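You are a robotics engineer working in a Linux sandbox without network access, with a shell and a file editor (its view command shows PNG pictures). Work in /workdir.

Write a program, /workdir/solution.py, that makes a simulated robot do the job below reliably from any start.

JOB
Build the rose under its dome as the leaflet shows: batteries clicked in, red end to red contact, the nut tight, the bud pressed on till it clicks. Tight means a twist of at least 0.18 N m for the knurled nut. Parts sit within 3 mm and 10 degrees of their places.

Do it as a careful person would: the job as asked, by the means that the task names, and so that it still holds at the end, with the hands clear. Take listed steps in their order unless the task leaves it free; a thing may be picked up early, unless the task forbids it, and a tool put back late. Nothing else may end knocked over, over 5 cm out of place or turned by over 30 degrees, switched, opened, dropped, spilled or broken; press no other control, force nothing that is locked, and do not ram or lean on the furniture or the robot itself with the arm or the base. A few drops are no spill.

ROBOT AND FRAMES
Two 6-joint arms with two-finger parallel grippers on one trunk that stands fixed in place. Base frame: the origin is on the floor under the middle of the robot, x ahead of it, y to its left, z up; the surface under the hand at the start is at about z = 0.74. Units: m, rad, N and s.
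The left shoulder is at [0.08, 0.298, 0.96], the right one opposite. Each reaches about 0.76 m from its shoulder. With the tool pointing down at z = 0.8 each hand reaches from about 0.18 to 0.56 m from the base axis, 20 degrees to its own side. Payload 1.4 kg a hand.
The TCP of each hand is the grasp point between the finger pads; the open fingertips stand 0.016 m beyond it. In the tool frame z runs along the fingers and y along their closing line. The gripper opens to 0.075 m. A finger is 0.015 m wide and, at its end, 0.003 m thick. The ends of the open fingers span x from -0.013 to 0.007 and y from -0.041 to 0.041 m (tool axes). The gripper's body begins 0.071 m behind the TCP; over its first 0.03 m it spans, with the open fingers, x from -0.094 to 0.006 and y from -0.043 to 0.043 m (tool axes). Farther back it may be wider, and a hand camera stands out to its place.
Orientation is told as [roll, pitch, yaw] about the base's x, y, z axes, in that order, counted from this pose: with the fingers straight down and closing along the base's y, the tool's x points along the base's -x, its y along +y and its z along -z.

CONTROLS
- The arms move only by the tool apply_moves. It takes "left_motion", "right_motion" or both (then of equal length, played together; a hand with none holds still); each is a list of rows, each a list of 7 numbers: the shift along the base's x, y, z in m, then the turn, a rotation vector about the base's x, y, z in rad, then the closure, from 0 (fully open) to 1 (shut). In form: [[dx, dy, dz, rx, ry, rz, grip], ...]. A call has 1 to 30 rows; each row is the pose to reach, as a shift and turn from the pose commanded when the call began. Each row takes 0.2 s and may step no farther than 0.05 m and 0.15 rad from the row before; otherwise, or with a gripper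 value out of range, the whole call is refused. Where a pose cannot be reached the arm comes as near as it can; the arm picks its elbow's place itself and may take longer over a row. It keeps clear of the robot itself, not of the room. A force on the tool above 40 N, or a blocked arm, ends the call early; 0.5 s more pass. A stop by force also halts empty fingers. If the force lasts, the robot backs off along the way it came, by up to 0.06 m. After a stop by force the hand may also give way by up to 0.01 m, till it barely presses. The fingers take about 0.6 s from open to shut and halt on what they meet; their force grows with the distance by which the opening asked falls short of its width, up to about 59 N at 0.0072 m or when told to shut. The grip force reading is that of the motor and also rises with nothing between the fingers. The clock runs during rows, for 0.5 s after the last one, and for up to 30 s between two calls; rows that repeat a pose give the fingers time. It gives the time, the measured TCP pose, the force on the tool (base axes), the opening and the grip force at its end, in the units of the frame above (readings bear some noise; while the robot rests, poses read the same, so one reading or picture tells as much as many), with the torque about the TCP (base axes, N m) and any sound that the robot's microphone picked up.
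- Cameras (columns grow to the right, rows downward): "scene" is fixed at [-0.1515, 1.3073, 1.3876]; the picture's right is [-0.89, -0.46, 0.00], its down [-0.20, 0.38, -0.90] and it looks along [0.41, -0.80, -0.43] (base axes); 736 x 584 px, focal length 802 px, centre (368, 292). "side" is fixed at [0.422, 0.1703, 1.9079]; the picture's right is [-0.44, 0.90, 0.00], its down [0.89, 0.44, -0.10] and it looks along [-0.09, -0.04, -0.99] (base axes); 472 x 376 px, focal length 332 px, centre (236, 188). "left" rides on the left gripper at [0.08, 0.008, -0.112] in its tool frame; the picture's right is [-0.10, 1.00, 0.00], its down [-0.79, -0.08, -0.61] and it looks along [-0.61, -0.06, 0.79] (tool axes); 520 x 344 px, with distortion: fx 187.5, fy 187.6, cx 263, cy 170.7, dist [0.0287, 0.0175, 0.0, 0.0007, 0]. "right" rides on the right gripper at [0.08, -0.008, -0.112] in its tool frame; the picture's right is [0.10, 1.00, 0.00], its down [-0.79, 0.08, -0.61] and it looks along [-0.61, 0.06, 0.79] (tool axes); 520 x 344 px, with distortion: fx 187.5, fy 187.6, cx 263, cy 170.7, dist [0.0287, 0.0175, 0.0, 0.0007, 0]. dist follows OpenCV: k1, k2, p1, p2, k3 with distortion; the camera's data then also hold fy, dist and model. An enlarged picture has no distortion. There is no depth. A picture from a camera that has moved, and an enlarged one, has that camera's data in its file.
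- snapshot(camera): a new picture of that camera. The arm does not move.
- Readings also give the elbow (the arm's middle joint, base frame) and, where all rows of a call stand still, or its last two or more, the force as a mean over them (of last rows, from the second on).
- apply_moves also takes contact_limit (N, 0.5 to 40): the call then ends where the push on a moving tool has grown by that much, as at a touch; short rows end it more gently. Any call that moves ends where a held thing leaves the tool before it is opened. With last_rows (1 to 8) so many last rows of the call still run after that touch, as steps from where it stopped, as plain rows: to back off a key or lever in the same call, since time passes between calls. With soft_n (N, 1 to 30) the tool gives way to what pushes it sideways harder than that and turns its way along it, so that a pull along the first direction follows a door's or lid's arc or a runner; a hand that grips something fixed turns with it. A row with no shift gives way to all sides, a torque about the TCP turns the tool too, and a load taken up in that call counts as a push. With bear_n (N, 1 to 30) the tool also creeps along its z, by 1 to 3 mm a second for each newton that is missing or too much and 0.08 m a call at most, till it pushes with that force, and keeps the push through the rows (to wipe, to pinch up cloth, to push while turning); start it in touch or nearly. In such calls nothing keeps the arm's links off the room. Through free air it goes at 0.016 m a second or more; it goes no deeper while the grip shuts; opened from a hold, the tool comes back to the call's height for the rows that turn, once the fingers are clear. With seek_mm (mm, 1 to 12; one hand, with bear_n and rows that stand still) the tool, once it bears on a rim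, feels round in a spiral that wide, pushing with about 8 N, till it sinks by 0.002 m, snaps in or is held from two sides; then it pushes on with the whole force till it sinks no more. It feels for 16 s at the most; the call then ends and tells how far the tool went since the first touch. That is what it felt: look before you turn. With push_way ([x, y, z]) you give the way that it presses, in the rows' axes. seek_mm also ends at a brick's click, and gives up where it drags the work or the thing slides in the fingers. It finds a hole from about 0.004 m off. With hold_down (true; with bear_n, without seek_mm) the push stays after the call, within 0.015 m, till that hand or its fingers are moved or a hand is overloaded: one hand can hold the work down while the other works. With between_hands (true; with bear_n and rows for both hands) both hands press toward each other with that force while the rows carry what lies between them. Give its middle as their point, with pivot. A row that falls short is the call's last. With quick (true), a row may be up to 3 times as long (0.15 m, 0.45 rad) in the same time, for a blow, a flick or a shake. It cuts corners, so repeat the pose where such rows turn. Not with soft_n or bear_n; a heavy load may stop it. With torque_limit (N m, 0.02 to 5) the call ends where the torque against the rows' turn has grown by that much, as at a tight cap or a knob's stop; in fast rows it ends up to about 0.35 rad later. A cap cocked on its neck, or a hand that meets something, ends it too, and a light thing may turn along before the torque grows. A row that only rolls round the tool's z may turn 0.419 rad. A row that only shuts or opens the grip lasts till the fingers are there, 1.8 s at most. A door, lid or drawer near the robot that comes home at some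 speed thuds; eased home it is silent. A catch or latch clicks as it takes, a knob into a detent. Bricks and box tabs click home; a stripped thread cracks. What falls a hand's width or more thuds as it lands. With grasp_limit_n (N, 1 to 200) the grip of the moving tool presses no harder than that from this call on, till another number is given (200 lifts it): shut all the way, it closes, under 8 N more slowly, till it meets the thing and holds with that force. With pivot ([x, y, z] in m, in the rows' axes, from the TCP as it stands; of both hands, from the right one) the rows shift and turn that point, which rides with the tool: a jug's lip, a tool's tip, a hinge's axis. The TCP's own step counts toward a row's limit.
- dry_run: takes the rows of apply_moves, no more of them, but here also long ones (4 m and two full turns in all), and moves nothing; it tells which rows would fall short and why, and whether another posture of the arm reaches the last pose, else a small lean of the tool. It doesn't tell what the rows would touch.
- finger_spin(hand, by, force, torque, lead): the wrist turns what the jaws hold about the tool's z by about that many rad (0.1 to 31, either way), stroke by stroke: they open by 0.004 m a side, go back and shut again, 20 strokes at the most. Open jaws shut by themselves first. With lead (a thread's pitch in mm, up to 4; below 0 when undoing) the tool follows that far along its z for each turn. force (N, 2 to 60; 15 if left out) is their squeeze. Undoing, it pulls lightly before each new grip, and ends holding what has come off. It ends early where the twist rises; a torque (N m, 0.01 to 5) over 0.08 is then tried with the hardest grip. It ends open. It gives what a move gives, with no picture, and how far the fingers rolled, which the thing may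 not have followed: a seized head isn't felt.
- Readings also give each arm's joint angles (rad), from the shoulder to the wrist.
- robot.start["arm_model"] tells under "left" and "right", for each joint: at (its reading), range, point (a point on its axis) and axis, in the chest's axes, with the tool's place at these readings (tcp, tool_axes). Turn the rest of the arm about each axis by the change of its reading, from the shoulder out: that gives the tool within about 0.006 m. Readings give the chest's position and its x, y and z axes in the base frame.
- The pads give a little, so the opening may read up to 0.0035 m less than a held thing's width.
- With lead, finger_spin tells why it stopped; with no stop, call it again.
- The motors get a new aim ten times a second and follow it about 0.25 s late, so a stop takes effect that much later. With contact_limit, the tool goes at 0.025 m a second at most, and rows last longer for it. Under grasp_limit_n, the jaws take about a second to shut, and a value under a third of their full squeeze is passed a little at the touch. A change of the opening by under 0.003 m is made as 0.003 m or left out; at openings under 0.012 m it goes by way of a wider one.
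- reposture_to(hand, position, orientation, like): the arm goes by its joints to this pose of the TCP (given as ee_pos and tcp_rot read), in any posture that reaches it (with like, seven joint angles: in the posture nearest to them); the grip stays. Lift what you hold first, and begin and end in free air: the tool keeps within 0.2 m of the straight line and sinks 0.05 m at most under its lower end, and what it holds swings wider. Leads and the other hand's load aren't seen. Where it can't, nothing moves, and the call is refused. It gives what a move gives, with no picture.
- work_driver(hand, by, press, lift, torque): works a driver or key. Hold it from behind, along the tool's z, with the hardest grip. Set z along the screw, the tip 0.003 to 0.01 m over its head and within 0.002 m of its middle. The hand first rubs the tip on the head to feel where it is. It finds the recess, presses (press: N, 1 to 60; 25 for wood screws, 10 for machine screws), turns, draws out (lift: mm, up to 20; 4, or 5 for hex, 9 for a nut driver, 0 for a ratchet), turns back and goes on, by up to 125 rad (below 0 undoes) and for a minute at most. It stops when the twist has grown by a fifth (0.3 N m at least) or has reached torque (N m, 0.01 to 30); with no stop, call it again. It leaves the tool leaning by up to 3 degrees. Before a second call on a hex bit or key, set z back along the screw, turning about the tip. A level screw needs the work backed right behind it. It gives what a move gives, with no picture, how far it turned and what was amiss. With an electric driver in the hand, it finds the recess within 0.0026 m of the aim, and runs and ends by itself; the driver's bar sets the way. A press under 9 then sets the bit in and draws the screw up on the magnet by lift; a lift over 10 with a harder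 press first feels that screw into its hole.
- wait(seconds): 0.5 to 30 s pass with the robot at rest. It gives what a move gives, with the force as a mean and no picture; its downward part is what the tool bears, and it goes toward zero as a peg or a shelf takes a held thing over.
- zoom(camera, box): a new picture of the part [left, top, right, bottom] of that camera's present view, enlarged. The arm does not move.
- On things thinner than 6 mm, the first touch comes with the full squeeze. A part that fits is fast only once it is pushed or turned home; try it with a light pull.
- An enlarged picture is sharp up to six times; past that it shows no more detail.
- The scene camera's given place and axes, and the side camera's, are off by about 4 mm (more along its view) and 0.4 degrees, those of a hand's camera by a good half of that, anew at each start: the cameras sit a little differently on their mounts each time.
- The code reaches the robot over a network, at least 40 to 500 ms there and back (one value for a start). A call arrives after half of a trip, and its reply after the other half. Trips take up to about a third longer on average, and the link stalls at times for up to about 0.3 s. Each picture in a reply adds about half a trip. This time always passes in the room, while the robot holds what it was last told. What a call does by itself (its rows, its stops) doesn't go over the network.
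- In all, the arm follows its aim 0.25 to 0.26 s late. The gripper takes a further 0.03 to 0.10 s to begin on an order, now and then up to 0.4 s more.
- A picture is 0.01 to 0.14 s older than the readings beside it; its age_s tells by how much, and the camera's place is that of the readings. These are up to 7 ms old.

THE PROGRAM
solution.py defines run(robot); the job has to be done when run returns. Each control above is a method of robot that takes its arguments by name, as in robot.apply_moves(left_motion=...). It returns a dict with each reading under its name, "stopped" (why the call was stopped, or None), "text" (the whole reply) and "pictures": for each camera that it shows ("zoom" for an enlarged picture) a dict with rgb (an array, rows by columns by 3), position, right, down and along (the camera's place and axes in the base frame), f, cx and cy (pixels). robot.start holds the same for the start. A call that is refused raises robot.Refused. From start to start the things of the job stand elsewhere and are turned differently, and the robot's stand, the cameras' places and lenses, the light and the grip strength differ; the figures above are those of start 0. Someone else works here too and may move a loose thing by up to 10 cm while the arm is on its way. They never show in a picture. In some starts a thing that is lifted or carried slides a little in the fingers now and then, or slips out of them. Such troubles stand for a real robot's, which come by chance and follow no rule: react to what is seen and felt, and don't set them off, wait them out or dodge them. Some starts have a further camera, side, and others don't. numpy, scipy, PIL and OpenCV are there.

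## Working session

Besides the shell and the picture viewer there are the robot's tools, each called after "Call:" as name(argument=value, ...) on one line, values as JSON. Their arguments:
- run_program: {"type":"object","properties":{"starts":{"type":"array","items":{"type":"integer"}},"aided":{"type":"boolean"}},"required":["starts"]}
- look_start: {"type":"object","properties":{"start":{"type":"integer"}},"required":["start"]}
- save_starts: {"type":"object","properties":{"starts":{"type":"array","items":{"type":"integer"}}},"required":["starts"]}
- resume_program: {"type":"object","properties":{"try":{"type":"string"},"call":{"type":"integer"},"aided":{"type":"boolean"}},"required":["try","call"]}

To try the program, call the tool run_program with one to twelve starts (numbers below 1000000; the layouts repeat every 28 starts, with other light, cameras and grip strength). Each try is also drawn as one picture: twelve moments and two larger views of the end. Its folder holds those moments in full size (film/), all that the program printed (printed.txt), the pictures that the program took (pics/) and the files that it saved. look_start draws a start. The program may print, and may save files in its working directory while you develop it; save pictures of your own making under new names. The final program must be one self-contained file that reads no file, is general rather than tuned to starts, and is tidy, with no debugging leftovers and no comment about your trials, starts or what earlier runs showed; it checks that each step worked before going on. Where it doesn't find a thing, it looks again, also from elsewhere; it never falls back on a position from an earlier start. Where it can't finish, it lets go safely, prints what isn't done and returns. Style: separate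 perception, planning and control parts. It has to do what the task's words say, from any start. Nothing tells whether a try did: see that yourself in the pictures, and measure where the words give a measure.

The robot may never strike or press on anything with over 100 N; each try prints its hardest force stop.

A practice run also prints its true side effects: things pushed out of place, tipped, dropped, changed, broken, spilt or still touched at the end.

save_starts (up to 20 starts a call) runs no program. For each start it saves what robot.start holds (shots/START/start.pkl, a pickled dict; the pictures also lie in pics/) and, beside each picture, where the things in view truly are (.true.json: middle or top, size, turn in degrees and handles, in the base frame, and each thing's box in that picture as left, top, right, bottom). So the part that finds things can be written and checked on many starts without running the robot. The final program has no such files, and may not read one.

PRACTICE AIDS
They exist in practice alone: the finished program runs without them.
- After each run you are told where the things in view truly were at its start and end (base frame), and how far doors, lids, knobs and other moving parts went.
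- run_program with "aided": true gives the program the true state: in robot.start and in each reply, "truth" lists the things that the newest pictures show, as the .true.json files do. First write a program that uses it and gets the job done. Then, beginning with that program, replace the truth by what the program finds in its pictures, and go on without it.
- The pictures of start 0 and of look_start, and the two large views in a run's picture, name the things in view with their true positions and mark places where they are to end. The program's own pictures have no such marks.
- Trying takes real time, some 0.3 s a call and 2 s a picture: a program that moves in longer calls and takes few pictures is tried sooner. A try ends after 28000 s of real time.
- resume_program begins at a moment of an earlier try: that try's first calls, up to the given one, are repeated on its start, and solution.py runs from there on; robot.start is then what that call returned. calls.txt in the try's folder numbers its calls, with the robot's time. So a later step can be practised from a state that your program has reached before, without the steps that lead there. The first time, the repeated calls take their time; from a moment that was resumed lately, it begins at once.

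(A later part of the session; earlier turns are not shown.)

```bash
cd /workdir && cat src/planner.py
```

```text
from functools import lru_cache
import cv2
import numpy as np
from scipy.spatial.transform import Rotation
from geometry import *
from kinematics import *
from shapes import *
from collision import *
from grasps import *
from bench import *

# ----------------------------------------------------------------------------
# Choosing hands and grasps: straight to the seat, by way of the other hand, or by way of the table.
# ----------------------------------------------------------------------------
PARKED = np.array([-0.4, -0.55, 1.6, 1.3, np.pi / 2, 0])
LIFT = 0.035
SCANT = 0.03
HANDOVER_COST, STAGING_COST, MISFIT_COST = 2.5, 4.0, 2.0
POSES_AT_ONCE = 10000
OTHER = {"left": "right", "right": "left"}
MEETINGS = np.array([pose(place, matrix) for place in [(0.36, 0, 0.88), (0.42, 0.1, 0.88), (0.42, -0.1, 0.88), (0.4, 0, 0.97)]
                     for matrix in Rotation.random(1200, 0).as_matrix()])

ATTITUDES = np.array([pose(matrix=matrix) for matrix in Rotation.random(120000, 1).as_matrix() if matrix[2, 2] < -0.2])


def strain(model, tools, slack=0.06):
    """How awkward each tool pose is for the arm; endless if it leaves the joints less than this slack.

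    The arm is unsure at full stretch, and with its wrist over its foot.
    """
    if tools.size > 16 * POSES_AT_ONCE:
        halves = np.array_split(tools.reshape(-1, 4, 4), 2)
        return np.concatenate([strain(model, half, slack) for half in halves]).reshape(tools.shape[:-2])
    joints = model.solve(tools)
    cost = 5 * (np.clip(0.4 - model.chain.room(joints), 0, None) ** 2).sum(-1) + 0.7 * (1 + tools[..., 2, 2])
    cost += 60 * np.clip(model.sure_elbow - joints[..., 2], 0, None) ** 2
    cost += 250 * np.clip(0.14 - np.linalg.norm(model.chain.wrist(tools)[..., :2], axis=-1), 0, None) ** 2
    return np.where(model.slack(joints) > slack, cost, np.inf)


def alike(poses, other, distance, angle):
    """Which of these poses lie within this distance and angle of another."""
    return ((np.linalg.norm(poses[..., :3, 3] - other[:3, 3], axis=-1) < distance)
            & ((poses[..., :3, :3] * other[:3, :3]).sum((-1, -2)) > 1 + 2 * np.cos(angle)))


def lean_of(tools):
    """How far the fingers point away from straight down."""
    return np.arccos(np.clip(-tools[..., 2, 2], -1, 1))


def cheapest(entries):
    """The best result among (lower bound, function) entries; each function gives something with a cost, or None."""
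    best = None
    for bound, settle in sorted(entries, key=lambda entry: entry[0]):
        if bound >= (best.cost - 0.03 if best else np.inf):
            break
        result = settle()
        if result and (best is None or result.cost < best.cost):
            best = result
    return best


def lowest(bounds, settle, most):
    """As cheapest, for an array of bounds and a function of their index."""
    order = np.argsort(bounds, axis=None)[:most]
    return cheapest((bounds.flat[flat], lambda flat=flat: settle(*np.unravel_index(flat, bounds.shape))) for flat in order)


class Move:
    """A hand's pose at a part, with the opening on the way in or out, and the height at which it lets go.

    If it has a shift, the hand drags the part by that.
    """

    shift = None

    def __init__(self, hand, grasp, part, opening, cost, release=0.0):
        self.hand, self.grasp, self.part, self.opening, self.cost, self.release = hand, grasp, part, opening, cost, release

    @property
    def tool(self):
        return self.part @ self.grasp.pose

    def dearer(self, extra):
        return Move(self.hand, self.grasp, self.part, self.opening, self.cost + extra, self.release)


class Choices:
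    """The costs of these grasps on a part at any of these poses; bounds are by reach alone.

    The more slack is asked of the joints, the more room is asked round the hand.
    """

    def __init__(self, model, obstacles, parts, grasps, slack):
        self.model, self.obstacles, self.parts, self.grasps, self.slack = model, obstacles, parts, grasps, slack
        self.margin = 1.2 * MM if slack > SCANT else 0.0
        self.known = {}

    def reach(self, *ways):
        return np.max([strain(self.model, tools, self.slack) for tools in ways], 0)

    def tightness(self, tools, width):
        """The cost of the least clearance at these poses."""
        balls = arm_balls(self.model, self.model.solve(np.array(tools)), width)
        room = table_room(balls).min() + 0.5 * MM
        for posture in balls:
            if not room > self.margin:
                return np.inf
            room = min(room, self.obstacles.room(posture, 4 * MM))
        return 0.2 * (4 - room / MM) if room > self.margin else np.inf

    def best(self, index):
        if index not in self.known:
            self.known[index] = cheapest(
                (bounds.min(), lambda rank=rank, bounds=bounds: lowest(bounds, lambda turn: self.settle(index, turn, rank), 6))
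                for rank, bounds in enumerate(self.bounds[index].reshape(len(self.parts), -1).T))
        return self.known[index]

    @property
    def least(self):
        return self.bounds.reshape(len(self.grasps), -1).min(1)


def tips_over_table(tools, widths):
    """Whether the fingers and the palm stay over the table, for tool poses by grasp."""
    corners = np.vstack([finger_rings(0)[[0, 2, -1]].reshape(-1, 3) * MM, [(0.093, 0.013, -0.1), (0.007, 0.02, -0.062)]])
    heights = (tools[..., 2, [0, 2]] @ corners[:, [0, 2]].T - abs(tools[..., 2, 1:2]) * (corners[:, 1] + widths[:, None, None] / 2))
    return heights.min(-1) + tools[..., 2, 3] > TABLE_HEIGHT + 0.9 * MM


class Picks(Choices):
    def __init__(self, model, obstacles, parts, grasps, slack):
        super().__init__(model, obstacles, parts, grasps, slack)
        tools = parts @ np.array([grasp.pose for grasp in grasps])[:, None]
        self.bounds = self.reach(tools, backed(tools, STANDOFF), shifted(tools, LIFT * UP / 2))
        self.bounds += np.array([grasp.cost + 1.5 * (grasp.passes and grasp.kind not in (BUD, STEM)) for grasp in grasps])[:, None]
        self.bounds[~tips_over_table(tools, np.array([grasp.openings[-1] for grasp in grasps]))] = np.inf

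    def settle(self, index, turn, _):
        grasp, moves = self.grasps[index], []
        tool = self.parts[turn] @ grasp.pose
        shut = self.tightness([tool, shifted(tool, LIFT * UP / 2)], grasp.width + 2 * MM)
        for rank, opening in enumerate(grasp.openings if shut < np.inf else ()):
            if grasp.fits(opening):
                cost = max(shut, self.tightness([backed(tool, back) for back in (0, 0.015, STANDOFF)], opening)) + 0.25 * rank
                moves.append(Move(self.model.hand, grasp, self.parts[turn], opening, self.bounds[index, turn] + cost))
                if cost <= shut + 0.25 * (rank + 1):
                    break
        return min((move for move in moves if move.cost < np.inf), key=lambda move: move.cost, default=None)


class Places(Choices):
    """The part comes straight down from the entry height and is let go at one of the release heights, each dearer by early."""

    def __init__(self, model, obstacles, parts, grasps, slack, entry, releases, early=0.3):
        super().__init__(model, obstacles, parts, grasps, slack)
        self.entry, self.releases = entry, releases
        tools = parts @ np.array([grasp.settled for grasp in grasps])[:, None]
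        top = self.reach(shifted(tools, entry * UP)) / 2
        lowered = [shifted(tools, release * UP) for release in releases]
        self.bounds = np.stack([np.maximum(top, self.reach(low, backed(low, 0.03))) + early * rank
                                for rank, low in enumerate(lowered)], -1)
        self.bounds[~tips_over_table(tools, np.array([grasp.width for grasp in grasps])) & (releases[-1] < 5 * MM)] = np.inf

    def settle(self, index, turn, rank):
        grasp, release = self.grasps[index], self.releases[rank]
        tool = shifted(self.parts[turn] @ grasp.settled, release * UP)
        way, opening = [backed(tool, back) for back in (0, 0.012, 0.03)], grasp.width + 7 * MM
        cost = self.tightness(way, opening)
        if cost > 0.1:
            opening = grasp.width + 3 * MM
            cost = self.tightness(way, opening) + 0.1
        if cost < np.inf:
            cost = max(cost, self.tightness([shifted(tool, share * (self.entry - release) * UP) for share in (0.1, 0.4, 1)],
                                            grasp.width))
        cost += self.bounds[index, turn, rank]
        return Move(self.model.hand, grasp, self.parts[turn], opening, cost, release) if cost < np.inf else None


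@lru_cache(64)
def hand_surface(width):
    return Obstacles([hand_balls(width)[:, :3]])


class Planner:
    """Plans for one part and one step, on the bench as it is now."""

    def __init__(self, models, bench, thing, step):
        self.models, self.bench, self.thing, self.kind, self.step = models, bench, thing, thing.kind, step
        self.shapes = [other.shape for other in bench.things if other is not thing]
        self.obstacles = {hand: Obstacles.of(self.shapes, arm_balls(models[OTHER[hand]], PARKED, 0.04, fine=False)[:, :3])
                          for hand in HANDS}
        self.grasps = grasps_of(self.kind)
        self.seats = bench.of(BASE)[0].pose @ step.seat @ self.kind.turns
        self.places = {hand: self.seating(hand, self.grasps, 0.1) for hand in HANDS}
        self.handovers = {}

    def seating(self, hand, grasps, slack):
        """The choices of seating the part; those with the hand leaning as it did in a misfit are dearer."""
        step = self.step
        places = Places(self.models[hand], self.obstacles[hand], self.seats, grasps, slack, step.entry, step.releases,
                        1.2 if step.clicks else 0.3)
        places.bounds[[not grasp.places for grasp in grasps]] = np.inf
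        leans = lean_of(self.seats @ np.array([grasp.settled for grasp in grasps])[:, None])
        for failed_hand, failed in self.thing.misfits:
            places.bounds[(abs(leans - lean_of(failed)) < 15 * DEG) & (failed_hand == hand)] += MISFIT_COST
        return places

    def seat(self, hand, held):
        """How this hand puts the part that it holds in its seat, or None."""
        return self.seating(hand, [held], SCANT).best(0)

    def outdone(self, move):
        """Whether, after a misfit, it is better to take the part another way than to seat it by this move."""
        ways = [(self.handover, HANDOVER_COST), (self.stage, 1.0)] if self.thing.misfits else []
        return any((other := way(move.hand, move.grasp)) and other.cost + extra < move.cost for way, extra in ways)

    def meeting(self, giver, held, taken):
        """The part's pose at which the two hands can both hold it."""
        taker = OTHER[giver]
        giving, taking = MEETINGS @ held.settled, MEETINGS @ taken.pose
        bounds = strain(self.models[giver], giving) + strain(self.models[taker], taking)
        bounds += (strain(self.models[giver], backed(giving, 0.03)) + strain(self.models[taker], backed(taking, STANDOFF))) / 9

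        def settle(index):
            balls = [arm_balls(self.models[hand], self.models[hand].solve(tool), 0.02, fine=False)
                     for hand, tool in ((giver, giving[index]), (taker, backed(taking[index], STANDOFF)))]
            room = min(self.obstacles[giver].room(balls[0]), self.obstacles[taker].room(balls[1]), *map(table_room, balls),
                       Obstacles([balls[0][:, :3]]).room(balls[1]))
            return Move(taker, taken, MEETINGS[index], taken.openings[0], bounds[index] / 2) if room > 0.02 else None

        return lowest(bounds, settle, 25)

    def taking(self, giver, held, bounds, sequel, most):
        """The best grasp by which the other hand takes the part over; the sequel gives what it then does."""

        def settle(index):
            taken = self.grasps[index]
            between_hands = inverse(held.settled) @ taken.pose
            coming = moved(np.array([backed(between_hands, back) for back in (0, 0.02)]), hand_balls(round(taken.openings[0], 3)))
            room = hand_surface(round(held.width + 4 * MM, 3)).room(coming, 0.02).min()
            after = room > 6 * MM and taken.fits(taken.openings[0]) and sequel(index)
            meeting = after and self.meeting(giver, held, taken)
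            return meeting and meeting.dearer(after.cost + taken.cost + 30 * (0.02 - room))

        return lowest(bounds + [grasp.cost + 0.4 for grasp in self.grasps], settle, most)

    def handover(self, giver, held):
        """How the other hand takes the part over so that it can seat it, or None."""
        places, key = self.places[OTHER[giver]], (giver, held.settled.tobytes())
        if key not in self.handovers:
            bounds = np.where([grasp.passes or held.passes for grasp in self.grasps], places.least, np.inf)
            self.handovers[key] = self.taking(giver, held, bounds, places.best, 60)
        return self.handovers[key]

    def turn_over(self, giver, held):
        """As handover, by any grasp, or by one from which the part can be handed back for seating."""
        places = self.places[OTHER[giver]]
        return (self.taking(giver, held, places.least, places.best, 600)
                or self.taking(giver, held, np.where([grasp.passes for grasp in self.grasps], 4.0, np.inf),
                               lambda index: self.handover(OTHER[giver], self.grasps[index]), 20))

    def onward(self, hand):
        """For each grasp, a lower bound of what it costs to seat the part straight away, and by the other hand."""
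        passing = self.places[OTHER[hand]].least[[grasp.passes for grasp in self.grasps]].min(initial=np.inf)
        return self.places[hand].least, np.array([np.inf if grasp.passes else HANDOVER_COST + 1 + passing
                                                  for grasp in self.grasps])

    def picks(self, hand, parts, grasps):
        """The choices of picking the part up; those like one that has failed are dearer."""
        picks = Picks(self.models[hand], self.obstacles[hand], parts, grasps, 0.05)
        for failed in self.thing.failures:
            picks.bounds += 0.8 * alike(parts @ np.array([grasp.pose for grasp in grasps])[:, None], failed, 0.01, 0.4)
        return picks

    def pick(self, part, staging=True):
        """The best way to pick the part up from this pose, with all that follows counted in, or None."""
        entries = []
        for hand in HANDS:
            picks = self.picks(hand, part @ self.kind.turns, self.grasps)
            direct, passed = self.onward(hand)
            ways = [(direct, lambda index, hand=hand: self.places[hand].best(index), 0),
                    (passed, lambda index, hand=hand: self.handover(hand, self.grasps[index]), HANDOVER_COST)]
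            if staging:
                extra = STAGING_COST * (1 + len(self.thing.stages)) + 2 * HANDOVER_COST * (self.kind is PETAL)
                ways.append((self.put_down_bounds(hand) + extra, None, extra))
            for bounds, sequel, extra in ways:
                def settle(index, picks=picks, sequel=sequel, extra=extra, bounds=bounds):
                    move = picks.best(index)
                    if move and not sequel:
                        return move.dearer(bounds[index])
                    after = move and sequel(index)
                    return after and move.dearer(after.cost + extra)

                totals = picks.least + bounds
                entries += [(totals[index], lambda index=index, settle=settle: settle(index))
                            for index in np.argsort(totals)[:120] if totals[index] < np.inf]
        return cheapest(entries)

    def attitudes(self, hand, part, most):
        """Some orientations in which the fingertips get to the part's near side, with the palm over the table."""
        model, middle = self.models[hand], apply(part, self.kind.mesh.middle)
        tools = pose(middle + 0.016 * unit((model.chain.foot - middle) * (1, 1, 0)) + 3 * MM * UP) @ ATTITUDES @ pose(-TIP)
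        tools = tools[strain(model, tools, 0.05) < np.inf]
        return tools[apply(tools, PALM.points)[..., 2].min(-1) > TABLE_HEIGHT + 2 * MM][:most, :3, :3]

    def snatch(self, part):
        """The best makeshift way to pick the part up from this pose, or None."""
        moves = []
        for hand in HANDS:
            grasps = snatches(self.kind, part, self.attitudes(hand, part, 700))
            if grasps:
                picks = self.picks(hand, part[None], grasps)
                moves.append(lowest(picks.least, picks.best, 400))
        return min(filter(None, moves), key=lambda move: move.cost, default=None)

    def slides(self, part):
        """The shifts by which the part can slide over the table, those to roomy and near places first."""
        points, found = moved(part, padded(self.kind.mesh, 3 * MM, 0))[:, None], []
        middle, obstacles = apply(part, self.kind.mesh.middle), self.obstacles[HANDS[0]]
        for angle in np.arange(16) * np.pi / 8:
            allowed = (obstacles.room(points, 2 * MM) < 2 * MM).sum() + 1
            for step in range(1, 13):
                shift = 5 * MM * step * np.array([np.cos(angle), np.sin(angle), 0])
                rooms = obstacles.room(points + np.r_[shift, 0], 0.03)
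                if (rooms < 2 * MM).sum() > allowed or cv2.pointPolygonTest(self.bench.corners, (middle + shift)[:2], True) < 0.04:
                    break
                stretch = min(np.linalg.norm((middle + shift - model.chain.foot)[:2]) for model in self.models.values())
                found += [(max(stretch, 0.5) - 1.5 * rooms.min() + 0.3 * np.linalg.norm(shift), shift)] * (step % 4 == 0)
        return [shift for _, shift in sorted(found, key=lambda entry: entry[0])]

    def hold_down(self, part, holds, shift):
        """The best of each hand's holds for dragging the part by this shift, or None."""
        moves, parts = [], np.array([shifted(part, share * shift) for share in (0, 0.3, 0.6, 1)])
        for hand in filter(holds.get, HANDS):
            ways = self.picks(hand, parts, holds[hand])

            def settle(index):
                tools = parts @ ways.grasps[index].pose
                move = Move(hand, ways.grasps[index], part, 0.0, ways.bounds[index].max())
                move.cost, move.shift = move.cost + ways.tightness([*tools, backed(tools[0], STANDOFF)], 0.0), shift
                return move if move.cost < np.inf else None

            moves.append(lowest(ways.bounds.max(1), settle, 40))
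        return min(filter(None, moves), key=lambda move: move.cost, default=None)

    def drag(self, part):
        """How a hand drags a flat part over the table to where it can be picked up, or None."""
        if self.kind not in (PETAL, LEAF) or apply(part, self.kind.mesh.points)[:, 2].min() > TABLE_HEIGHT + 3 * MM:
            return None
        holds = {hand: holds_down(self.kind, part, self.attitudes(hand, part, 1000)) for hand in HANDS}
        moves = (self.hold_down(part, holds, shift) for shift in self.slides(part)[:30])
        return next((move for move in filter(None, moves)
                     if self.pick(shifted(part, move.shift)) or self.snatch(shifted(part, move.shift))), None)

    def confirm(self, move, part):
        """The same grasp on the part at this pose, if it can still be had, or None."""
        picks = Picks(self.models[move.hand], self.obstacles[move.hand], part[None], [move.grasp], SCANT)
        picks.bounds[:] = picks.reach(part[None] @ move.grasp.pose)
        return picks.best(0)

    def press(self):
        """How a hand presses the part home, with the arm as stiff as may be, or None."""
        spots, grasps, moves = pose(self.thing.top) @ COVER.turns, presses(self.kind), []
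        for hand, model in self.models.items():
            ways = Places(model, self.obstacles[hand], spots, grasps, 0.06, LIFT, np.array([-MM, MM]))
            moves += [move.dearer(500 * model.give(model.solve(move.tool), UP))
                      for move in filter(None, map(ways.best, range(len(grasps))))]
        return min(moves, key=lambda move: move.cost, default=None)

    def rest_poses(self, spots):
        rests = [shifted(rest, -apply(rest, self.kind.mesh.middle) * (1, 1, 0)) for rest in self.kind.rests]
        return np.array([pose(spot) @ at(yaw=yaw) @ rest for spot in spots for rest in rests
                         for yaw in (range(0, 360, 20) if abs(rest[2, 2]) < 0.99 else range(0, 90, 30))]).reshape(-1, 4, 4)

    def put_down_bounds(self, hand):
        """For each grasp, how well the hand could set the part down at rest before itself."""
        parts = self.rest_poses([(0.42, 0.05 * self.models[hand].chain.side, TABLE_HEIGHT)])
        parts = (parts[:, None] @ self.kind.turns[::max(1, len(self.kind.turns) // 12)]).reshape(-1, 4, 4)
        least = Places(self.models[hand], None, parts, self.grasps, 0.05, LIFT, np.array([2 * MM])).least
        return np.minimum(least, 3)

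    def free_spots(self, count=10):
        """Bare places on the table, as wide apart and as roomy as may be."""
        spots = np.stack(np.meshgrid(np.arange(0.24, 0.6, 0.015), np.arange(-0.35, 0.35, 0.015), [TABLE_HEIGHT]), -1).reshape(-1, 3)
        ground = np.vstack([surface(*shape)[::3] for shape in self.shapes]) * (1, 1, 0)
        room = cKDTree(ground).query(spots * (1, 1, 0))[0]
        room = np.minimum(room, [cv2.pointPolygonTest(self.bench.corners, spot[:2], True) - 0.01 for spot in spots])
        worth = np.minimum(room - self.kind.footprint, 0.04)
        worth = np.where(worth > 5 * MM, worth + 0.06 - 0.1 * np.linalg.norm(spots[:, :2] - (0.4, 0), axis=1), 0)
        chosen = []
        while len(chosen) < count and worth.max() > 0:
            chosen.append(spots[worth.argmax()])
            worth[np.linalg.norm(spots - chosen[-1], axis=1) < 0.06] = 0
        return chosen

    def downs(self, hand, held, parts):
        """The ways to set the held part down in these poses."""
        laid = (parts[:, None] @ self.kind.turns).reshape(-1, 4, 4)
        return Places(self.models[hand], self.obstacles[hand], laid, [held], SCANT, LIFT, np.array([2 * MM]))

    def put_away(self, hand, held, part):
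        """How this hand gets rid of the part on a bare spot: at rest if it can, else as it is held; or None."""
        spots = self.free_spots()
        hanging = pose(matrix=part[:3, :3]) @ pose(-self.kind.mesh.middle)
        hanging[2, 3] -= apply(hanging, self.kind.mesh.points)[:, 2].min()
        as_held = np.array([pose(spot + rise * MM * UP) @ at(yaw=yaw) @ hanging
                            for rise in (0, 6, 15) for spot in spots for yaw in range(0, 360, 30)])
        for parts in (self.rest_poses(spots), *np.split(as_held, 3)) if spots else ():
            downs = self.downs(hand, held, parts)
            move = lowest(downs.bounds[0, :, 0], lambda index: downs.settle(0, index, 0), 40)
            if move:
                return move
        return None

    def stage(self, hand, held):
        """How this hand sets the part down so that it can be seated from there, or None."""
        parts, turns = self.rest_poses(self.free_spots()), self.kind.turns
        if not len(parts):
            return None
        downs = self.downs(hand, held, parts)
        laid = downs.parts
        down_bounds = downs.bounds.reshape(len(parts), len(turns))
        onward = np.full(len(parts), np.inf)
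        again = sum(1.5 * alike(parts, stage, 0.03, 0.8) for stage in self.thing.stages) + np.zeros(len(parts))
        for taker in HANDS:
            costs = np.minimum(*self.onward(taker)) + [grasp.cost for grasp in self.grasps]
            chosen = [index for index in np.argsort(costs)[:4000 // len(turns) ** 2 + 12] if costs[index] < np.inf]
            if chosen:
                picks = Picks(self.models[taker], None, laid, [self.grasps[index] for index in chosen], 0.15)
                costs = costs[chosen] - [self.grasps[index].cost for index in chosen]
                onward = np.minimum(onward, (picks.bounds + costs[:, None]).min(0).reshape(len(parts), -1).min(1))

        def settle(index):
            down = lowest(down_bounds[index], lambda turn: downs.settle(0, index * len(turns) + turn, 0), 5)
            after = down and self.pick(parts[index], staging=False)
            return after and down.dearer(after.cost + again[index])

        return lowest(down_bounds.min(1) + onward + again + 0.5, settle, 12)


def hardest_first(models, bench, steps):
    """Steps whose order is free, in the order that leaves the hands most room."""
    base, order = bench.of(BASE)[0], []

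    def cost(step, before):
        trial = bench.without(*bench.loose(step.kind))
        trial.things += [Thing(other.kind, base.pose @ other.seat) for other in before if other is not step]
        places = Planner(models, trial, Thing(step.kind, np.eye(4)), step).places.values()
        return min((move.cost for way in places if (move := lowest(way.least, way.best, 60))), default=np.inf)

    while len(steps) > 1:
        order.insert(0, min(steps, key=lambda step: cost(step, steps)))
        steps = [step for step in steps if step is not order[0]]
    return steps + order
```

```bash
cd /workdir && cat src/skills.py
```

```text
import itertools
from contextlib import suppress
import numpy as np
from geometry import *
from kinematics import *
from shapes import *
from control import *
from collision import *
from grasps import *
from planner import *
from sight import *
from leaflet import *

# ----------------------------------------------------------------------------
# Picking up, handing over and setting down.
# ----------------------------------------------------------------------------
GRIP_FORCES = {LARGE_RING: 20, SMALL_RING: 20, PETAL: 40}
WEIGHTS = {DOME: 1.8}
DRAG_FORCE = 3
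EMPTY = 0.4 * MM
LOOKOUTS = np.array(list(itertools.product((0.22, 0.36, 0.5), (-0.1, 0.08, 0.26, 0.44, 0.6), (0.98, 1.1))))


class Missing(Trouble):
    """A thing has to be looked for again."""

    def __init__(self, thing, why="is not where it was"):
        super().__init__(f"the {thing.kind.name} {why}")
        self.thing = thing


class Hands:
    """What the two hands do with one part at a time."""

    def __init__(self, rig, sight, bench):
        self.rig, self.sight, self.bench, self.arms = rig, sight, bench, rig.arms
        self.grasp = None

    def load(self, hand):
        return next((thing for thing in self.bench.things if thing.holder is self.arms[hand]), None)

    def body(self, hand, joints=None, first=0):
        arm, load = self.arms[hand], self.load(hand)
        return arm_balls(arm.model, arm.joints if joints is None else joints, arm.width,
                         load and load_balls(load.kind, load.local), fine=False, first=first)

    def router(self, hand, opening=0.0):
        arm, load = self.arms[hand], self.load(hand)
        obstacles = Obstacles.of([thing.shape for thing in self.bench.things if thing is not load],
                                 self.body(OTHER[hand])[:, :3])
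        return Router(arm.model, obstacles, max(arm.width, opening), load and load_balls(load.kind, load.local))

    def travel(self, hand, joints, opening=None):
        """Moves a hand to a posture, clear of everything; tells whether there was a way."""
        arm, load = self.arms[hand], self.load(hand)
        if abs(joints - arm.joints).max() < 0.06 and opening is None:
            return True
        router = self.router(hand, opening or 0.0)
        if router.width > arm.width + 4 * MM and router.room(arm.joints) < 4 * MM:
            for higher in router.raised(arm.joints, 0.05):
                self.travel(hand, higher)
        path = router.route(arm.joints, joints)
        if path:
            self.rig.follow({hand: path}, 0.6 if load and load.kind is DOME else 1.0, opening)
            self.rig.regain(hand)
        return bool(path)

    def rise(self, hand, height=None):
        """Lifts a hand straight up: so far, or else until it is higher than anything on the bench."""
        arm = self.arms[hand]
        height = height or TABLE_HEIGHT + 0.22 - arm.pose[2, 3]
        router = self.router(hand)
        router.ends = [(arm.joints, router.room(arm.joints))]
        for higher in router.raised(arm.joints, height) if height > 0.01 else ():
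            if router.clear(arm.joints, higher):
                self.rig.follow({hand: [higher]}, 0.7)

    def park(self, hand):
        """Takes a hand out of the way; the other one goes first if it has to."""
        if not (self.travel(hand, PARKED) or self.travel(OTHER[hand], PARKED) and self.travel(hand, PARKED)):
            raise Trouble(f"no clear way for the {hand} arm")

    def reach(self, hand, tool, opening=None):
        """Brings a hand to a pose; the other one makes way if it is empty."""
        joints, other = self.arms[hand].model.solve(tool), OTHER[hand]
        if self.arms[hand].model.slack(joints) < -0.01:
            raise Trouble(f"the {hand} arm cannot reach there")
        crowded = not self.load(other) and Obstacles([self.body(other)[:, :3]]).room(self.body(hand, joints), 0.09) < 0.08
        if crowded or not self.travel(hand, joints, opening):
            if not self.load(other):
                self.park(other)
            if not self.travel(hand, joints, opening):
                raise Trouble(f"no clear way for the {hand} arm")

    def post(self, hand, marks, eyes, better_than=0.0):
        """Takes a hand's camera to where it adds most to the views of these marks from these places, if there is such a place."""
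        arm = self.arms[hand]
        spots = LOOKOUTS * (1, arm.chain.side, 1)
        tools = np.array([pose(spot, frame(way, np.cross(UP, way))) @ turn(UP, roll)
                          for spot, way in zip(spots, marks.mean(0) - spots) for roll in (-0.9, 0, 0.9)])
        postures = arm.model.solve(tools[strain(arm.model, tools, 0.12) < 1.3])
        router, other = self.router(hand), Obstacles([self.body(OTHER[hand])[:, :3]])
        merits = np.array([self.sight.worth_from(hand, joints, marks, eyes) - 0.12 * abs(joints - arm.joints) @ Router.WEIGHTS
                           for joints in postures])
        return any(other.room(self.body(hand, joints), 0.07) > 0.06 and router.room(joints) > Router.MARGIN - MM
                   and self.travel(hand, joints) for joints in postures[np.argsort(-merits)[:sum(merits > better_than)]])

    def watch(self, main, marks, wanted=0.45):
        """Posts the other hand's camera where it sees these marks from a second side, if no camera does."""
        best = self.sight.witnesses(main, marks)[0][1]
        if best < wanted:
            self.post(OTHER[main], marks, [self.sight.eye(main)], best)

    def held(self, thing):
        """The grasp by which a part is now held."""
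        width = np.clip(self.grasp.width, thing.holder.width, thing.holder.width + 3.5 * MM)
        return Grasp(thing.kind, inverse(thing.local), width, places=self.grasp.places, passes=self.grasp.passes)

    def take(self, hand, thing, grasp):
        """Shuts the fingers on a part; tells whether they found it."""
        arm = self.arms[hand]
        with suppress(Trouble):
            self.rig.shut(hand, GRIP_FORCES.get(thing.kind, 200) / (2 if thing.kind is PETAL and grasp.width > 0.02 else 1))
        note("shut", arm.width, self.rig.reply[hand + "_grip_force"])  # dev
        return arm.width > EMPTY and abs(arm.width - grasp.width) < (5 if grasp.places else 15) * MM

    def check_hold(self, thing):
        """Finds how the part sits in the fingers; tells whether it was seen there."""
        arm, points = thing.holder, box(thing.middle, thing.kind.mesh.radius + 5 * MM)
        if arm.width < EMPTY:
            thing.put_on(None, thing.pose)
            arm.weight = 0.0
            raise Missing(thing)
        for others in (1, 3):
            views = self.sight.pictures(arm.hand, marks_on(thing), points, others)
            look = self.sight.locate(views, thing, {thing: loose(thing.kind, 2 * MM)}, swung(thing))
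            note("hold", look, thing)  # dev
            if look.agreement(thing) > POSSIBLE:
                return bool(look.adopt())
            self.watch(arm.hand, marks_on(thing), 1.0)
        return False

    def close_in(self, hand, goal):
        """Brings the open fingers round a part; if they end up aside, they go back and come again."""
        arm, start, aim = self.arms[hand], self.arms[hand].pose, goal
        for tolerance in (2.2 * MM, 2.6 * MM, 3.2 * MM):
            self.rig.glide(hand, backed(aim, 0.02), aim)
            miss = apply(goal, FINGERTIP * UP) - apply(arm.pose, FINGERTIP * UP)
            note("at grasp", -miss, "elbow %.2f" % arm.joints[2])  # dev
            if np.linalg.norm(miss) < tolerance:
                return
            self.rig.glide(hand, backed(aim, 0.02))
            if np.linalg.norm(miss) > 7 * MM:
                break
            aim = shifted(aim, 0.5 * miss)
        self.rig.glide(hand, start)
        arm.command_known = False
        raise Trouble(f"something is in the way of the {hand} hand")

    def spot(self, hand, thing):
        """Finds a part that lies before this hand; gives the look."""
        views = self.sight.pictures(hand, marks_on(thing), box(thing.middle, thing.kind.mesh.radius + 8 * MM))
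        doubts = {thing: loose(thing.kind, 2 * MM, 5 * DEG)}
        look = self.sight.locate(views, thing, doubts)
        note("before pick", look, thing)  # dev
        if thing.kind is STEM and thing.pose[2, 2] < 0.7:
            reverse = look.links[thing].pose @ at(z=112, pitch=180)
            look = max(look, self.sight.examine(views, doubts, guesses={thing: reverse}), key=lambda look: look.agreement(thing))
            note("either way", look, thing)  # dev
        if look.agreement(thing) < POSSIBLE:
            raise Missing(thing)
        return look.ground(thing).adopt()

    def approach(self, thing, move):
        self.reach(move.hand, backed(move.tool, STANDOFF), move.opening)
        return self.spot(move.hand, thing)

    def pick(self, thing, move, look, height=LIFT):
        hand, arm = move.hand, self.arms[move.hand]
        if abs(arm.width - move.opening) > 2 * MM:
            self.rig.open_to(hand, move.opening)
        goal = look.correction(arm) @ move.tool
        self.close_in(hand, goal)
        miss = difference(arm.pose, goal)[:3] @ goal[:3, :3] * (1, 0, 1)
        if not self.take(hand, thing, move.grasp):
            self.let_go(hand, thing, move.opening)
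            raise Trouble(f"the fingers missed the {thing.kind.name}")
        self.grasp, arm.weight, thing.failures = move.grasp, WEIGHTS.get(thing.kind, 0.0), ()
        spin = inverse(move.part) @ thing.pose if thing.kind.symmetry else np.eye(4)
        thing.put_on(arm, arm.pose @ pose(-miss) @ inverse(move.grasp.settled) @ spin)
        self.rig.glide(hand, *self.lifts(arm, height))
        self.check_hold(thing)

    def drag(self, thing, move, look, shift):
        arm = self.arms[move.hand]
        goal = look.correction(arm) @ move.tool
        self.rig.glide(arm.hand, shifted(backed(goal, 0.01), 6 * MM * UP), goal)
        note("on it", difference(arm.pose, goal))  # dev
        self.rig.wipe(arm.hand, shifted(goal, shift), DRAG_FORCE)
        note("dragged", difference(arm.pose, shifted(goal, shift)))  # dev
        thing.pose, thing.failures = shifted(thing.pose, shift), ()
        self.rig.glide(arm.hand, shifted(arm.pose, 0.012 * UP), shifted(backed(arm.pose, 0.03), 0.02 * UP))
        self.spot(arm.hand, thing)

    def lifts(self, arm, height):
        """The poses by which a part is lifted clear; it is drawn in if the arm is at full stretch."""
        first = arm.eased(shifted(arm.pose, (height - LIFT / 2) * UP))
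        inward = unit((arm.chain.foot - first[:3, 3]) * (1, 1, 0))
        tops = np.array([shifted(first, LIFT / 2 * (UP + inward * share)) for share in (0, 0.5, 1, 2)])
        return [first, *tops[arm.model.slack(arm.model.solve(tops)) > 0.02][:1]]

    def let_go(self, hand, thing, opening):
        """Opens the fingers and draws them back until they are clear of the part."""
        arm = self.arms[hand]
        self.rig.unload(hand)
        self.rig.open_to(hand, opening)
        part, back = Obstacles([surface(*thing.shape)]), backed(arm.pose, 0.02)
        for distance in (0.03, 0.045, 0.06, 0.08):
            if arm.model.slack(arm.model.solve(backed(arm.pose, distance))) > 0:
                back = backed(arm.pose, distance)
                if part.room(moved(back, hand_balls(0.0, False))) > 8 * MM:
                    break
        self.rig.glide(hand, back, speed=0.4)

    def hand_over(self, thing, move):
        giver, taker = thing.holder, self.arms[move.hand]
        self.reach(giver.hand, move.part @ inverse(thing.local))
        self.reach(taker.hand, backed(thing.pose @ move.grasp.pose, STANDOFF), move.opening)
        points = box(thing.middle, thing.kind.mesh.radius + 8 * MM)
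        look = self.sight.locate(self.sight.pictures(taker.hand, marks_on(thing), points, 2), thing,
                                 {thing: loose(thing.kind, 1.5 * MM, 4 * DEG)})
        note("before handover", look, thing)  # dev
        if look.agreement(thing) < POSSIBLE:
            raise Trouble(f"the {thing.kind.name} is not seen in the fingers")
        look.adopt()
        self.close_in(taker.hand, look.correction(taker) @ inverse(look.correction(giver)) @ thing.pose @ move.grasp.pose)
        if not self.take(taker.hand, thing, move.grasp):
            self.let_go(taker.hand, thing, move.opening)
            raise Trouble(f"the {taker.hand} hand missed the {thing.kind.name}")
        opening, self.grasp = self.grasp.width + 12 * MM, move.grasp
        thing.put_on(taker, taker.pose @ inverse(move.grasp.settled))
        self.let_go(giver.hand, thing, opening)
        self.check_hold(thing)

    def set_down(self, thing, move):
        arm = thing.holder
        goal = move.part @ inverse(thing.local)
        self.reach(arm.hand, shifted(goal, LIFT * UP))
        self.rig.glide(arm.hand, shifted(goal, -1.5 * MM * UP))
        thing.put_on(None, move.part)
        thing.stages += (move.part,)
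        self.let_go(arm.hand, thing, move.opening)
```

```bash
cd /workdir && cat dev/full.py dev/devjob.py && cat dev/t7.py dev/t8.py && sed -n 1,195p src/sight.py
```

```text
import sys; sys.path.insert(0,'/workdir/dev')
from devjob import *
def run(robot):
    J=begin(robot)
    if 280<=start_number()<560: tip_bud(J,start_number())
    J.run()
"""dev: notes with overlays, checkpoints"""
from draw import *
import job
from job import *
STATE={'rig':None,'n':0,'dir':'.'}
os.makedirs('looks',exist_ok=True) if os.getcwd().startswith('/workdir/runs') else None
def fmt(x):
    if isinstance(x,np.ndarray) and x.shape==(6,): return dfmt(x)
    if isinstance(x,np.ndarray): return str((x*1e3).round(1))
    if isinstance(x,(float,np.floating)): return '%.1f'%(x*1e3) if abs(x)<.3 else '%.1f'%x
    return str(x)
def dfmt(d): return '[%.1f %.1f %.1f %.0fdeg]'%(*d[:3]*1e3,np.linalg.norm(d[3:])/DEG)
def show(look,title):
    ims=[]
    for v in {s[0]:0 for s in look.fit.sightings}:
        out=[o for o in look.fit.outlines if o.view is v]; k=480/v.size[0]
        im=cv2.resize(v.rgb[:,:,::-1],None,fx=k,fy=k,interpolation=cv2.INTER_AREA); im=(255*(im/255.)**0.7).astype(np.uint8)
        for o in out:
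            for p,m in zip(v.pixels(apply(o.placement(),o.points))[::2],o.matched[::2]): cv2.circle(im,tuple(np.round(((p+.5)*k-.5)*8).astype(int)),5,(255,255,0) if m>.5 else (255,0,255),-1,cv2.LINE_AA,3)
        im=np.ascontiguousarray(im[::-1,::-1] if v.camera in HANDS else im[30:-30]); cv2.putText(im,title,(3,14),0,.45,(0,0,0),3); cv2.putText(im,title,(3,14),0,.45,(255,255,255),1); ims.append(im)
    for i,im in enumerate(ims): cv2.imwrite(f"{STATE['dir']}/looks/{STATE['rig'].robot.n:04d}_{STATE['n']:03d}_{i}.jpg",im)
    STATE['n']+=1
def note(*words):
    rig=STATE['rig']; out=[]; look=None
    if rig is None: return
    for w in words:
        if isinstance(w,Look): look=w
        elif isinstance(w,Thing) and look: L=look.links[w]; out.append(f'{w.kind.name} {look.agreement(w):.2f} d{dfmt(difference(L.pose@pose(w.kind.mesh.middle),L.expected@pose(w.kind.mesh.middle)))}')
        else: out.append(fmt(w))
    if look: out.append('/'.join(v.camera[:2] for v in {s[0]:0 for s in look.fit.sightings}))
    if look: show(look,f'{rig.robot.n} '+' '.join(o.split(' d[')[0] for o in out))
    line=f"[{rig.robot.n}] "+' '.join(out)
    with open(STATE['dir']+'/notes.txt','a') as f: f.write(' '.join(line.split())+'\n')
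def save(obj,rig,name):
    robot=rig.robot; rig.robot=None; pickle.dump(obj,open(f"{STATE['dir']}/ck_{robot.n:04d}_{name}.pkl",'wb')); rig.robot=robot
def checkpoint(J,step):
    note('=====',step.name,'t=%.0f'%getattr(J.rig.robot,'t',0)); save(J,J.rig,step.name.replace(' ',''))
import bench as B
Rig.clicked=False; Rig.time=0.
B.print=lambda *a:note(*[str(x) for x in a]) if STATE['rig'] else None
for m in list(sys.modules.values()):
    if '/workdir/src' in str(getattr(m,'__file__','')): m.note=note; m.checkpoint=checkpoint
def restore(run,call): return pickle.load(open(glob.glob(f'{path_of(run)}/ck_{call:04d}_*')[0],'rb'))
def begin(robot):
    J=Job(Recorder(robot)); STATE['rig']=J.rig; save(J,J.rig,'start'); return J
def resume(robot,run,call):
    J=restore(run,call); J.rig.robot=Recorder(robot,call); STATE['rig']=J.rig; return J
def offline():
    os.makedirs('/workdir/tmp/off/looks',exist_ok=True); STATE['dir']='/workdir/tmp/off'; open('/workdir/tmp/off/notes.txt','w')
    for f in glob.glob('/workdir/tmp/off/looks/*')+glob.glob('/workdir/tmp/off/ck*'): os.remove(f)
def again(run,call):
    """offline: the state at a checkpoint, with the recorded replies to come"""
    J=restore(run,call); J.rig.robot=Replay(run,call); STATE['rig']=J.rig; offline(); return J
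def lenient():
    """replay that passes over reposture calls which were not recorded, and skips recorded ones"""
    def regain(s,hand):
        r=s.robot
        if r.i+1<len(r.log) and r.log[r.i+1][1]=='reposture_to': s.call('reposture_to'); s.read([hand])
        s.arms[hand].command_known=True
    Rig.regain=regain
def ck(run,name): return int(sorted(glob.glob(path_of(run)+f'/ck_*{name}*'))[0].split('ck_')[1][:4])
def inject(J,kinds,seed=0,late=False):
    """lets the part of each of these kinds fall once, somewhere on its way to the seat"""
    rng=np.random.default_rng(seed); kinds=list(kinds); plain=Rig.follow
    def follow(s,paths,speed=1.0,opening=None):
        hand=next(iter(paths)); load=J.hands.load(hand); arm=s.arms[hand]
        if load and load.kind in kinds and speed==1.0 and len(paths)==1:
            rows=arm.commands(arm.paced(paths[hand],speed))
            if len(rows)>=8:
                kinds.remove(load.kind); k=min(int(len(rows)*rng.uniform(.7 if late else .05,.95)),len(rows)-3); w=arm.width
                if k>24: s.play({hand:rows[:k-10]}); rows=rows[k-10:]; k=10
                rows=arm.within_limits(rows[:k+3]); R=[[*map(float,difference(r,arm.command)),1.0 if i<len(rows)-3 else float(max(0,1-(w+.02)/FULL_OPENING))] for i,r in enumerate(rows)]
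                s.call('apply_moves',**{hand+'_motion':R}); arm.command=rows[-1]; s.read([hand]); s.shut(hand)
                note('DROP',load.kind.name,load.middle,s.reply.get('heard')); print('drop',load.kind.name,load.middle.round(3))
                raise Trouble('dropped')
        plain(s,paths,speed,opening)
    Rig.follow=follow
def persist(J):
    """goes on after a step has been given up"""
    while J.steps_left():
        J.run()
        if J.steps_left():
            step=J.next_step()
            if step.kind in (STEM,CALYX,LEAF): break
            J.done.add(step.name)
def tip_bud(J,seed):
    """the first press on the bud pushes it aside instead"""
    import fitter
    plain=fitter.snap; left=[1]
    def snap(rig,hand,goal,most):
        if left and J.next_step().kind is BUD:
            if most<=MOST_GIVE: return
            left.pop(); a=seed*2.4; arm=rig.arms[hand]; rig.open_to(hand,.019)
            rig.glide(hand,shifted(arm.pose,[.009*np.cos(a),.009*np.sin(a),0]),speed=.1); note('TIPPED'); print('tipped the bud'); return
        plain(rig,hand,goal,most)
    fitter.snap=snap
def start_number(): return int(os.getcwd().split('start')[-1])
from devjob import *
import devjob
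devjob.show=lambda *a:None
out=[]
plain_pick,plain_take,plain_drag=Hands.pick,Hands.take,Hands.drag
S={}
def pick(s,thing,move,look,*a): S['look']=look; S['move']=move; S['c']=look.correction(s.arms[move.hand]); return plain_pick(s,thing,move,look,*a)
def take(s,hand,thing,grasp):
    arm=s.arms[hand]; tool=inverse(S['c'])@arm.pose; w=arm.width; n=s.rig.robot.n; ok=plain_take(s,hand,thing,grasp)
    if thing.kind is PETAL and thing.holder is None and grasp not in grasps_of(PETAL) and grasp.width<.02: out.append((f'{RUN[9:]}:{n} {ok}',tool,w,thing.pose.copy()))
    return ok
def drag(s,thing,move,look,shift): out.append((f'{RUN[9:]}:{s.rig.robot.n} drag',move.tool,0.,thing.pose.copy())); return plain_drag(s,thing,move,look,shift)
Hands.pick,Hands.take,Hands.drag=pick,take,drag
RUN=sys.argv[1]
J=again(RUN,int(sys.argv[2]))
try: J.run()
except End as e: print(e)
pickle.dump(out,open(f'../tmp/pinch_{RUN}.pkl','wb')); print([o[0] for o in out])
from devjob import *
def draw(name,tool,w,part,k=5):
    P=apply(part,PETAL.mesh.scatter(.5*MM)[0]); mid=apply(part,PETAL.mesh.middle)
    h=unit(tool[:3,2]*(1,1,0)); s=np.cross(UP,h)
    F=[apply(tool,fingers_shape(w).scatter(.7*MM)[0])][0]; loc=apply(inverse(tool),F); F=F[loc[:,2]>-.015]; loc=loc[loc[:,2]>-.015]
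    ims=[]
    tip=apply(tool,TIP); lp=apply(inverse(tool),P)-TIP; pad=on_pad(lp[:,0],lp[:,2]); band=(lp[:,0]<5.3*MM)&(lp[:,0]>np.minimum(0,.9*lp[:,2])-5.3*MM)
    for a,b,o in ((h,s,mid),(tool[:3,2],tool[:3,1]*np.sign(tool[2,1]),tip)):
        im=np.full((300,340,3),255,np.uint8); kk=k*(.7 if o is mid else 1.6)
        def put(X,c):
            for u,v in np.c_[170+(X-o)@a*1e3*kk,150-(X-o)@b*1e3*kk].astype(int):
                if 0<=u<340 and 0<=v<300: im[v,u]=c
        put(P if o is mid else P[band],(0,0,220)); put(F,(60,60,60)); put(P[pad],(0,170,0))
        if o is tip: put(tip*(1,1,0)+TABLE_HEIGHT*UP+np.linspace(-.03,.03,200)[:,None]*h,(200,100,0))
        cv2.putText(im,name+' low %.1f'%((F[:,2].min()-TABLE_HEIGHT)*1e3) if o is mid else 'petal low %.1f roll %.0f'%((P[:,2].min()-TABLE_HEIGHT)*1e3,np.arcsin(abs(tool[2,1]))/DEG),(3,14),0,.5,(0,0,0),1); ims.append(im)
    return np.hstack(ims)
if __name__=='__main__':
    ims=[draw(*o) for f in sys.argv[1:] for o in pickle.load(open(f,'rb'))]; ims+=[ims[0]*0]*(-len(ims)%3)
    cv2.imwrite('../tmp/a.jpg',np.vstack([np.hstack(ims[i:i+3]) for i in range(0,len(ims),3)]))
import copy
import itertools
import numpy as np
from geometry import *
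from kinematics import *
from shapes import *
from robotshape import *
from fitting import *
from spotting import *
from bench import *
from control import *
from cameras import *

# ----------------------------------------------------------------------------
# Close looks: parts, what they go into and the hands, all fitted to the same pictures.
# ----------------------------------------------------------------------------
WIDE = (5 * MM, 2.5 * MM, 1.3 * MM, 0.8 * MM)
CERTAIN, LIKELY, POSSIBLE = 0.68, 0.52, 0.42
STANDING = spread([2 * MM, 2 * MM, 0.3 * MM], [3e-3, 3e-3, 2 * DEG])
ADRIFT = spread([8 * MM, 8 * MM, 0.3 * MM], [3e-3, 3e-3, 2 * DEG])
SLIDES = 12 * MM * np.array([0 * UP, X_AXIS, -X_AXIS, Y_AXIS, -Y_AXIS])
SEATED = spread([0.25 * MM, 0.25 * MM, 0.4 * MM], [1.2 * DEG, 1.2 * DEG, 2.5 * DEG])


def loose(kind, shift=4 * MM, angle=8 * DEG):
    return free_link(kind, np.eye(4), shift, angle).covariance


def built_doubts(thing):
    """The doubts about a built-in part and all that carries it."""
    return {thing: STANDING} if thing.holder is None else {**built_doubts(thing.holder), thing: SEATED}


def neighbour_doubts(bench, holder, spot):
    """The doubts about what carries a part, and about the other parts that it carries near this spot."""
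    return {**built_doubts(holder), **{thing: SEATED for thing in bench.things
                                       if thing.holder is holder and np.linalg.norm(thing.middle - spot) < 0.035}}


def marks_on(thing, below=np.inf):
    """A few points spread over a thing, up to this height over its lowest."""
    points = apply(thing.pose, thing.kind.mesh.scatter(4 * MM)[0])
    points = points[points[:, 2] < points[:, 2].min() + below]
    return points[::len(points) // 30 + 1]


def swung(thing):
    """Poses in the hand to which a part may have swung between the fingertips."""
    tips = pose((FINGERTIP - 4 * MM) * UP)
    return [tips @ at(pitch=angle) @ inverse(tips) @ thing.local for angle in ((4, -4, 9, -9) if thing.kind is DOME else (12, -12))]


def box(centre, radius):
    return centre + radius * np.vstack([np.eye(3), -np.eye(3)])


def hole_spin(view, base):
    """The angle by which the dark, square hole in the base's post shows turned against the base's pose; 0 if it is unclear."""
    across = np.arange(-6, 6.1, 0.25)
    cells = np.ravel(across[:, None] + 1j * across)
    points = apply(base.pose, np.column_stack([cells.real, cells.imag, np.full(len(cells), POST_TOP)]) * MM)
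    light = view.sample(view.project(points)[None])[0].sum(1)
    hole, face = np.median(light[abs(cells) < 2]), np.median(light[abs(abs(cells) - 5.5) < 0.5])
    dark = cells[(light < (hole + face) / 2) & (abs(cells) < 5.8)]
    if hole > 0.75 * face or not 0.75 < len(dark) * 0.25 ** 2 / 6.5 ** 2 < 1.3:
        return 0.0
    corners = (dark - dark.mean()) ** 4
    note("hole %.2f %.2f %.2f" % (hole / face, len(dark) / 16 / 42.25, abs(corners.sum()) / abs(corners).sum()))  # dev
    return np.angle(-corners.sum()) / 4 * (abs(corners.sum()) > 0.25 * abs(corners).sum())


class Look:
    """The outcome of a fit; nothing changes until it is adopted."""

    def __init__(self, fit, links, tools):
        self.fit, self.links, self.tools = fit, links, tools

    def agreement(self, *things):
        shares, counts = np.transpose([self.fit.agreement(self.links[thing]) for thing in things])
        return shares @ counts / max(counts.sum(), 25)

    def misplaced(self, thing):
        """Whether the things that were fitted beside this one should show, but do not."""
        others = [other for other in self.links if other is not thing]
        return sum(self.fit.agreement(self.links[other])[1] for other in others) > 60 and self.agreement(*others) < 0.35

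    def adopt(self):
        for thing, link in self.links.items():
            thing.local = link.pose
        return self

    def ground(self, thing):
        """Raises a loose thing out of the table, and the hands with it, as an arm far out is unsure of its height."""
        rise = grounded(thing.kind, self.links[thing].pose) @ inverse(self.links[thing].pose)
        for link in (self.links[thing], *self.tools.values()):
            link.pose = rise @ link.pose
        return self

    def correction(self, arm):
        """What turns a pose among the things into the pose that this arm has to be sent to."""
        stance = next(stance for stance in self.tools if stance.model is arm.model)
        return stance.tool @ inverse(self.tools[stance].pose)


class Sight:
    def __init__(self, rig, cameras, bench):
        self.rig, self.cameras, self.bench = rig, cameras, bench

    def eye(self, camera):
        return self.cameras.lens(camera).pose[:3, 3]

    def worth(self, lens, marks, eyes, stances):
        """How much a camera adds to the views of these marks that were had from these other places."""
        middle = marks.mean(0)
        way = lens.pose[:3, 3] - middle
        clear = lens.inside(lens.project(marks), 8) & (way @ lens.pose[:3, 2] < 0)
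        if not clear.any():
            return 0.0
        others = [thing.shape for thing in self.bench.things if np.linalg.norm(thing.middle - middle) > 0.03]
        clear &= ~meets(lens, marks, others + robot_shapes(stances), 5 * MM)[0]
        crossing = min((np.linalg.norm(np.cross(unit(way), unit(eye - middle))) for eye in eyes), default=1)
        return min(1, lens.focal * SHARPEST_ZOOM * MM / np.linalg.norm(way) / 2.5) * clear.mean() * crossing

    def witnesses(self, main, marks):
        """The other cameras with their worth, the best first."""
        worths = {camera: self.worth(self.cameras.lens(camera), marks, [self.eye(main)], self.rig.stances())
                  for camera in self.cameras.lenses if camera != main}
        return sorted(worths.items(), key=lambda entry: -entry[1])

    def worth_from(self, hand, joints, marks, eyes):
        """The worth that this hand's camera would have at another posture."""
        model = self.rig.arms[hand].model
        stances = {**self.rig.stances(), hand: Stance(model, joints - model.values[model.ZERO], np.zeros(6), 0.02)}
        lens = copy.copy(self.cameras.lens(hand))
        lens.links = [Link(model.forward(joints) @ model.camera_in_tool)]
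        return self.worth(lens, marks, eyes, stances)

    def pictures(self, main, marks, points, more=1):
        """Enlarged pictures that hold these points, from the main camera and those that add most on the marks."""
        cameras = [main] + [camera for camera, worth in self.witnesses(main, marks)[:more] if worth > 0.12]
        views = [self.cameras.enlarge(camera, points) for camera in cameras]
        return [view for view in views if view]

    def examine(self, views, doubts, reaches=WIDE, guesses=None):
        """Fits these things, each within its doubt of where it is on its holder, or of a guess at that."""
        tools = self.cameras.calibration.place(views)
        links = {thing: Link((guesses or {}).get(thing, thing.local), doubt) for thing, doubt in doubts.items()}

        def chain(holder, view):
            if holder is None:
                return []
            if not isinstance(holder, Thing):
                return [tools[view.stances[holder.hand]]]
            return chain(holder.holder, view) + [links.get(holder) or Link(holder.local)]

        middle = np.mean([thing.middle for thing in doubts], 0)
        sightings = [(view, thing.kind.mesh, chain(thing, view)) for view in views for thing in doubts]
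        sightings += [(view, fingers_shape(stance.width), [tools[stance]]) for view in views for stance in view.stances.values()
                      if np.linalg.norm(stance.tool[:3, 3] - middle) < 0.25]
        scenery = {view: self.bench.scenery(middle, *doubts) + robot_shapes(view.stances, False) for view in views}
        return Look(Fit(sightings, scenery.get).solve(reaches), links, tools)

    def anchor(self, views, doubts):
        """As examine; if the base, with what is built on it, has slid, it is followed."""
        look, base = self.examine(views, doubts), next((thing for thing in doubts if thing.kind is BASE), None)
        built = [thing for thing in doubts if thing is base or thing.holder in doubts]
        if base and look.agreement(*built) < LIKELY:
            for shift in SLIDES:
                wide = self.examine(views, {**doubts, base: ADRIFT}, (12 * MM, 8 * MM, *WIDE), {base: shifted(base.local, shift)})
                note("slid?", shift, "%.2f %.2f" % (look.agreement(*built), wide.agreement(*built)), wide.links[base].pose[:3, 3] - base.local[:3, 3])  # dev
                if wide.agreement(*built) > max(LIKELY, look.agreement(*built) + 0.15):
                    base.local = wide.links[base].pose
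                    return self.examine(views, doubts)
        return look

    def locate(self, views, thing, doubts, guesses=()):
        """As anchor; if the thing is not surely where it is expected, these guesses and the poses near it are tried."""

        def trials():
            yield from guesses
            if thing.kind in (CALYX, LARGE_RING, SMALL_RING):
                yield from (thing.local @ at(yaw=quarter * 90 / thing.kind.symmetry) for quarter in (2, 1, -1))
            holder = thing.pose @ inverse(thing.local)
            for found in itertools.islice(nearby_poses(thing.kind, thing.pose, views, self.bench.scenery(thing.middle, thing)), 5):
                yield inverse(holder) @ found

        best = self.anchor(views, doubts)
        merit = best.agreement(thing) + 0.04
        for guess in trials() if merit < CERTAIN + 0.04 else ():
            look = self.examine(views, {**doubts, thing: loose(thing.kind)}, WIDE, {thing: guess})
            if look.agreement(thing) > merit:
                best, merit = look, look.agreement(thing)
                if merit > CERTAIN + 0.08:
                    break
        return best
```

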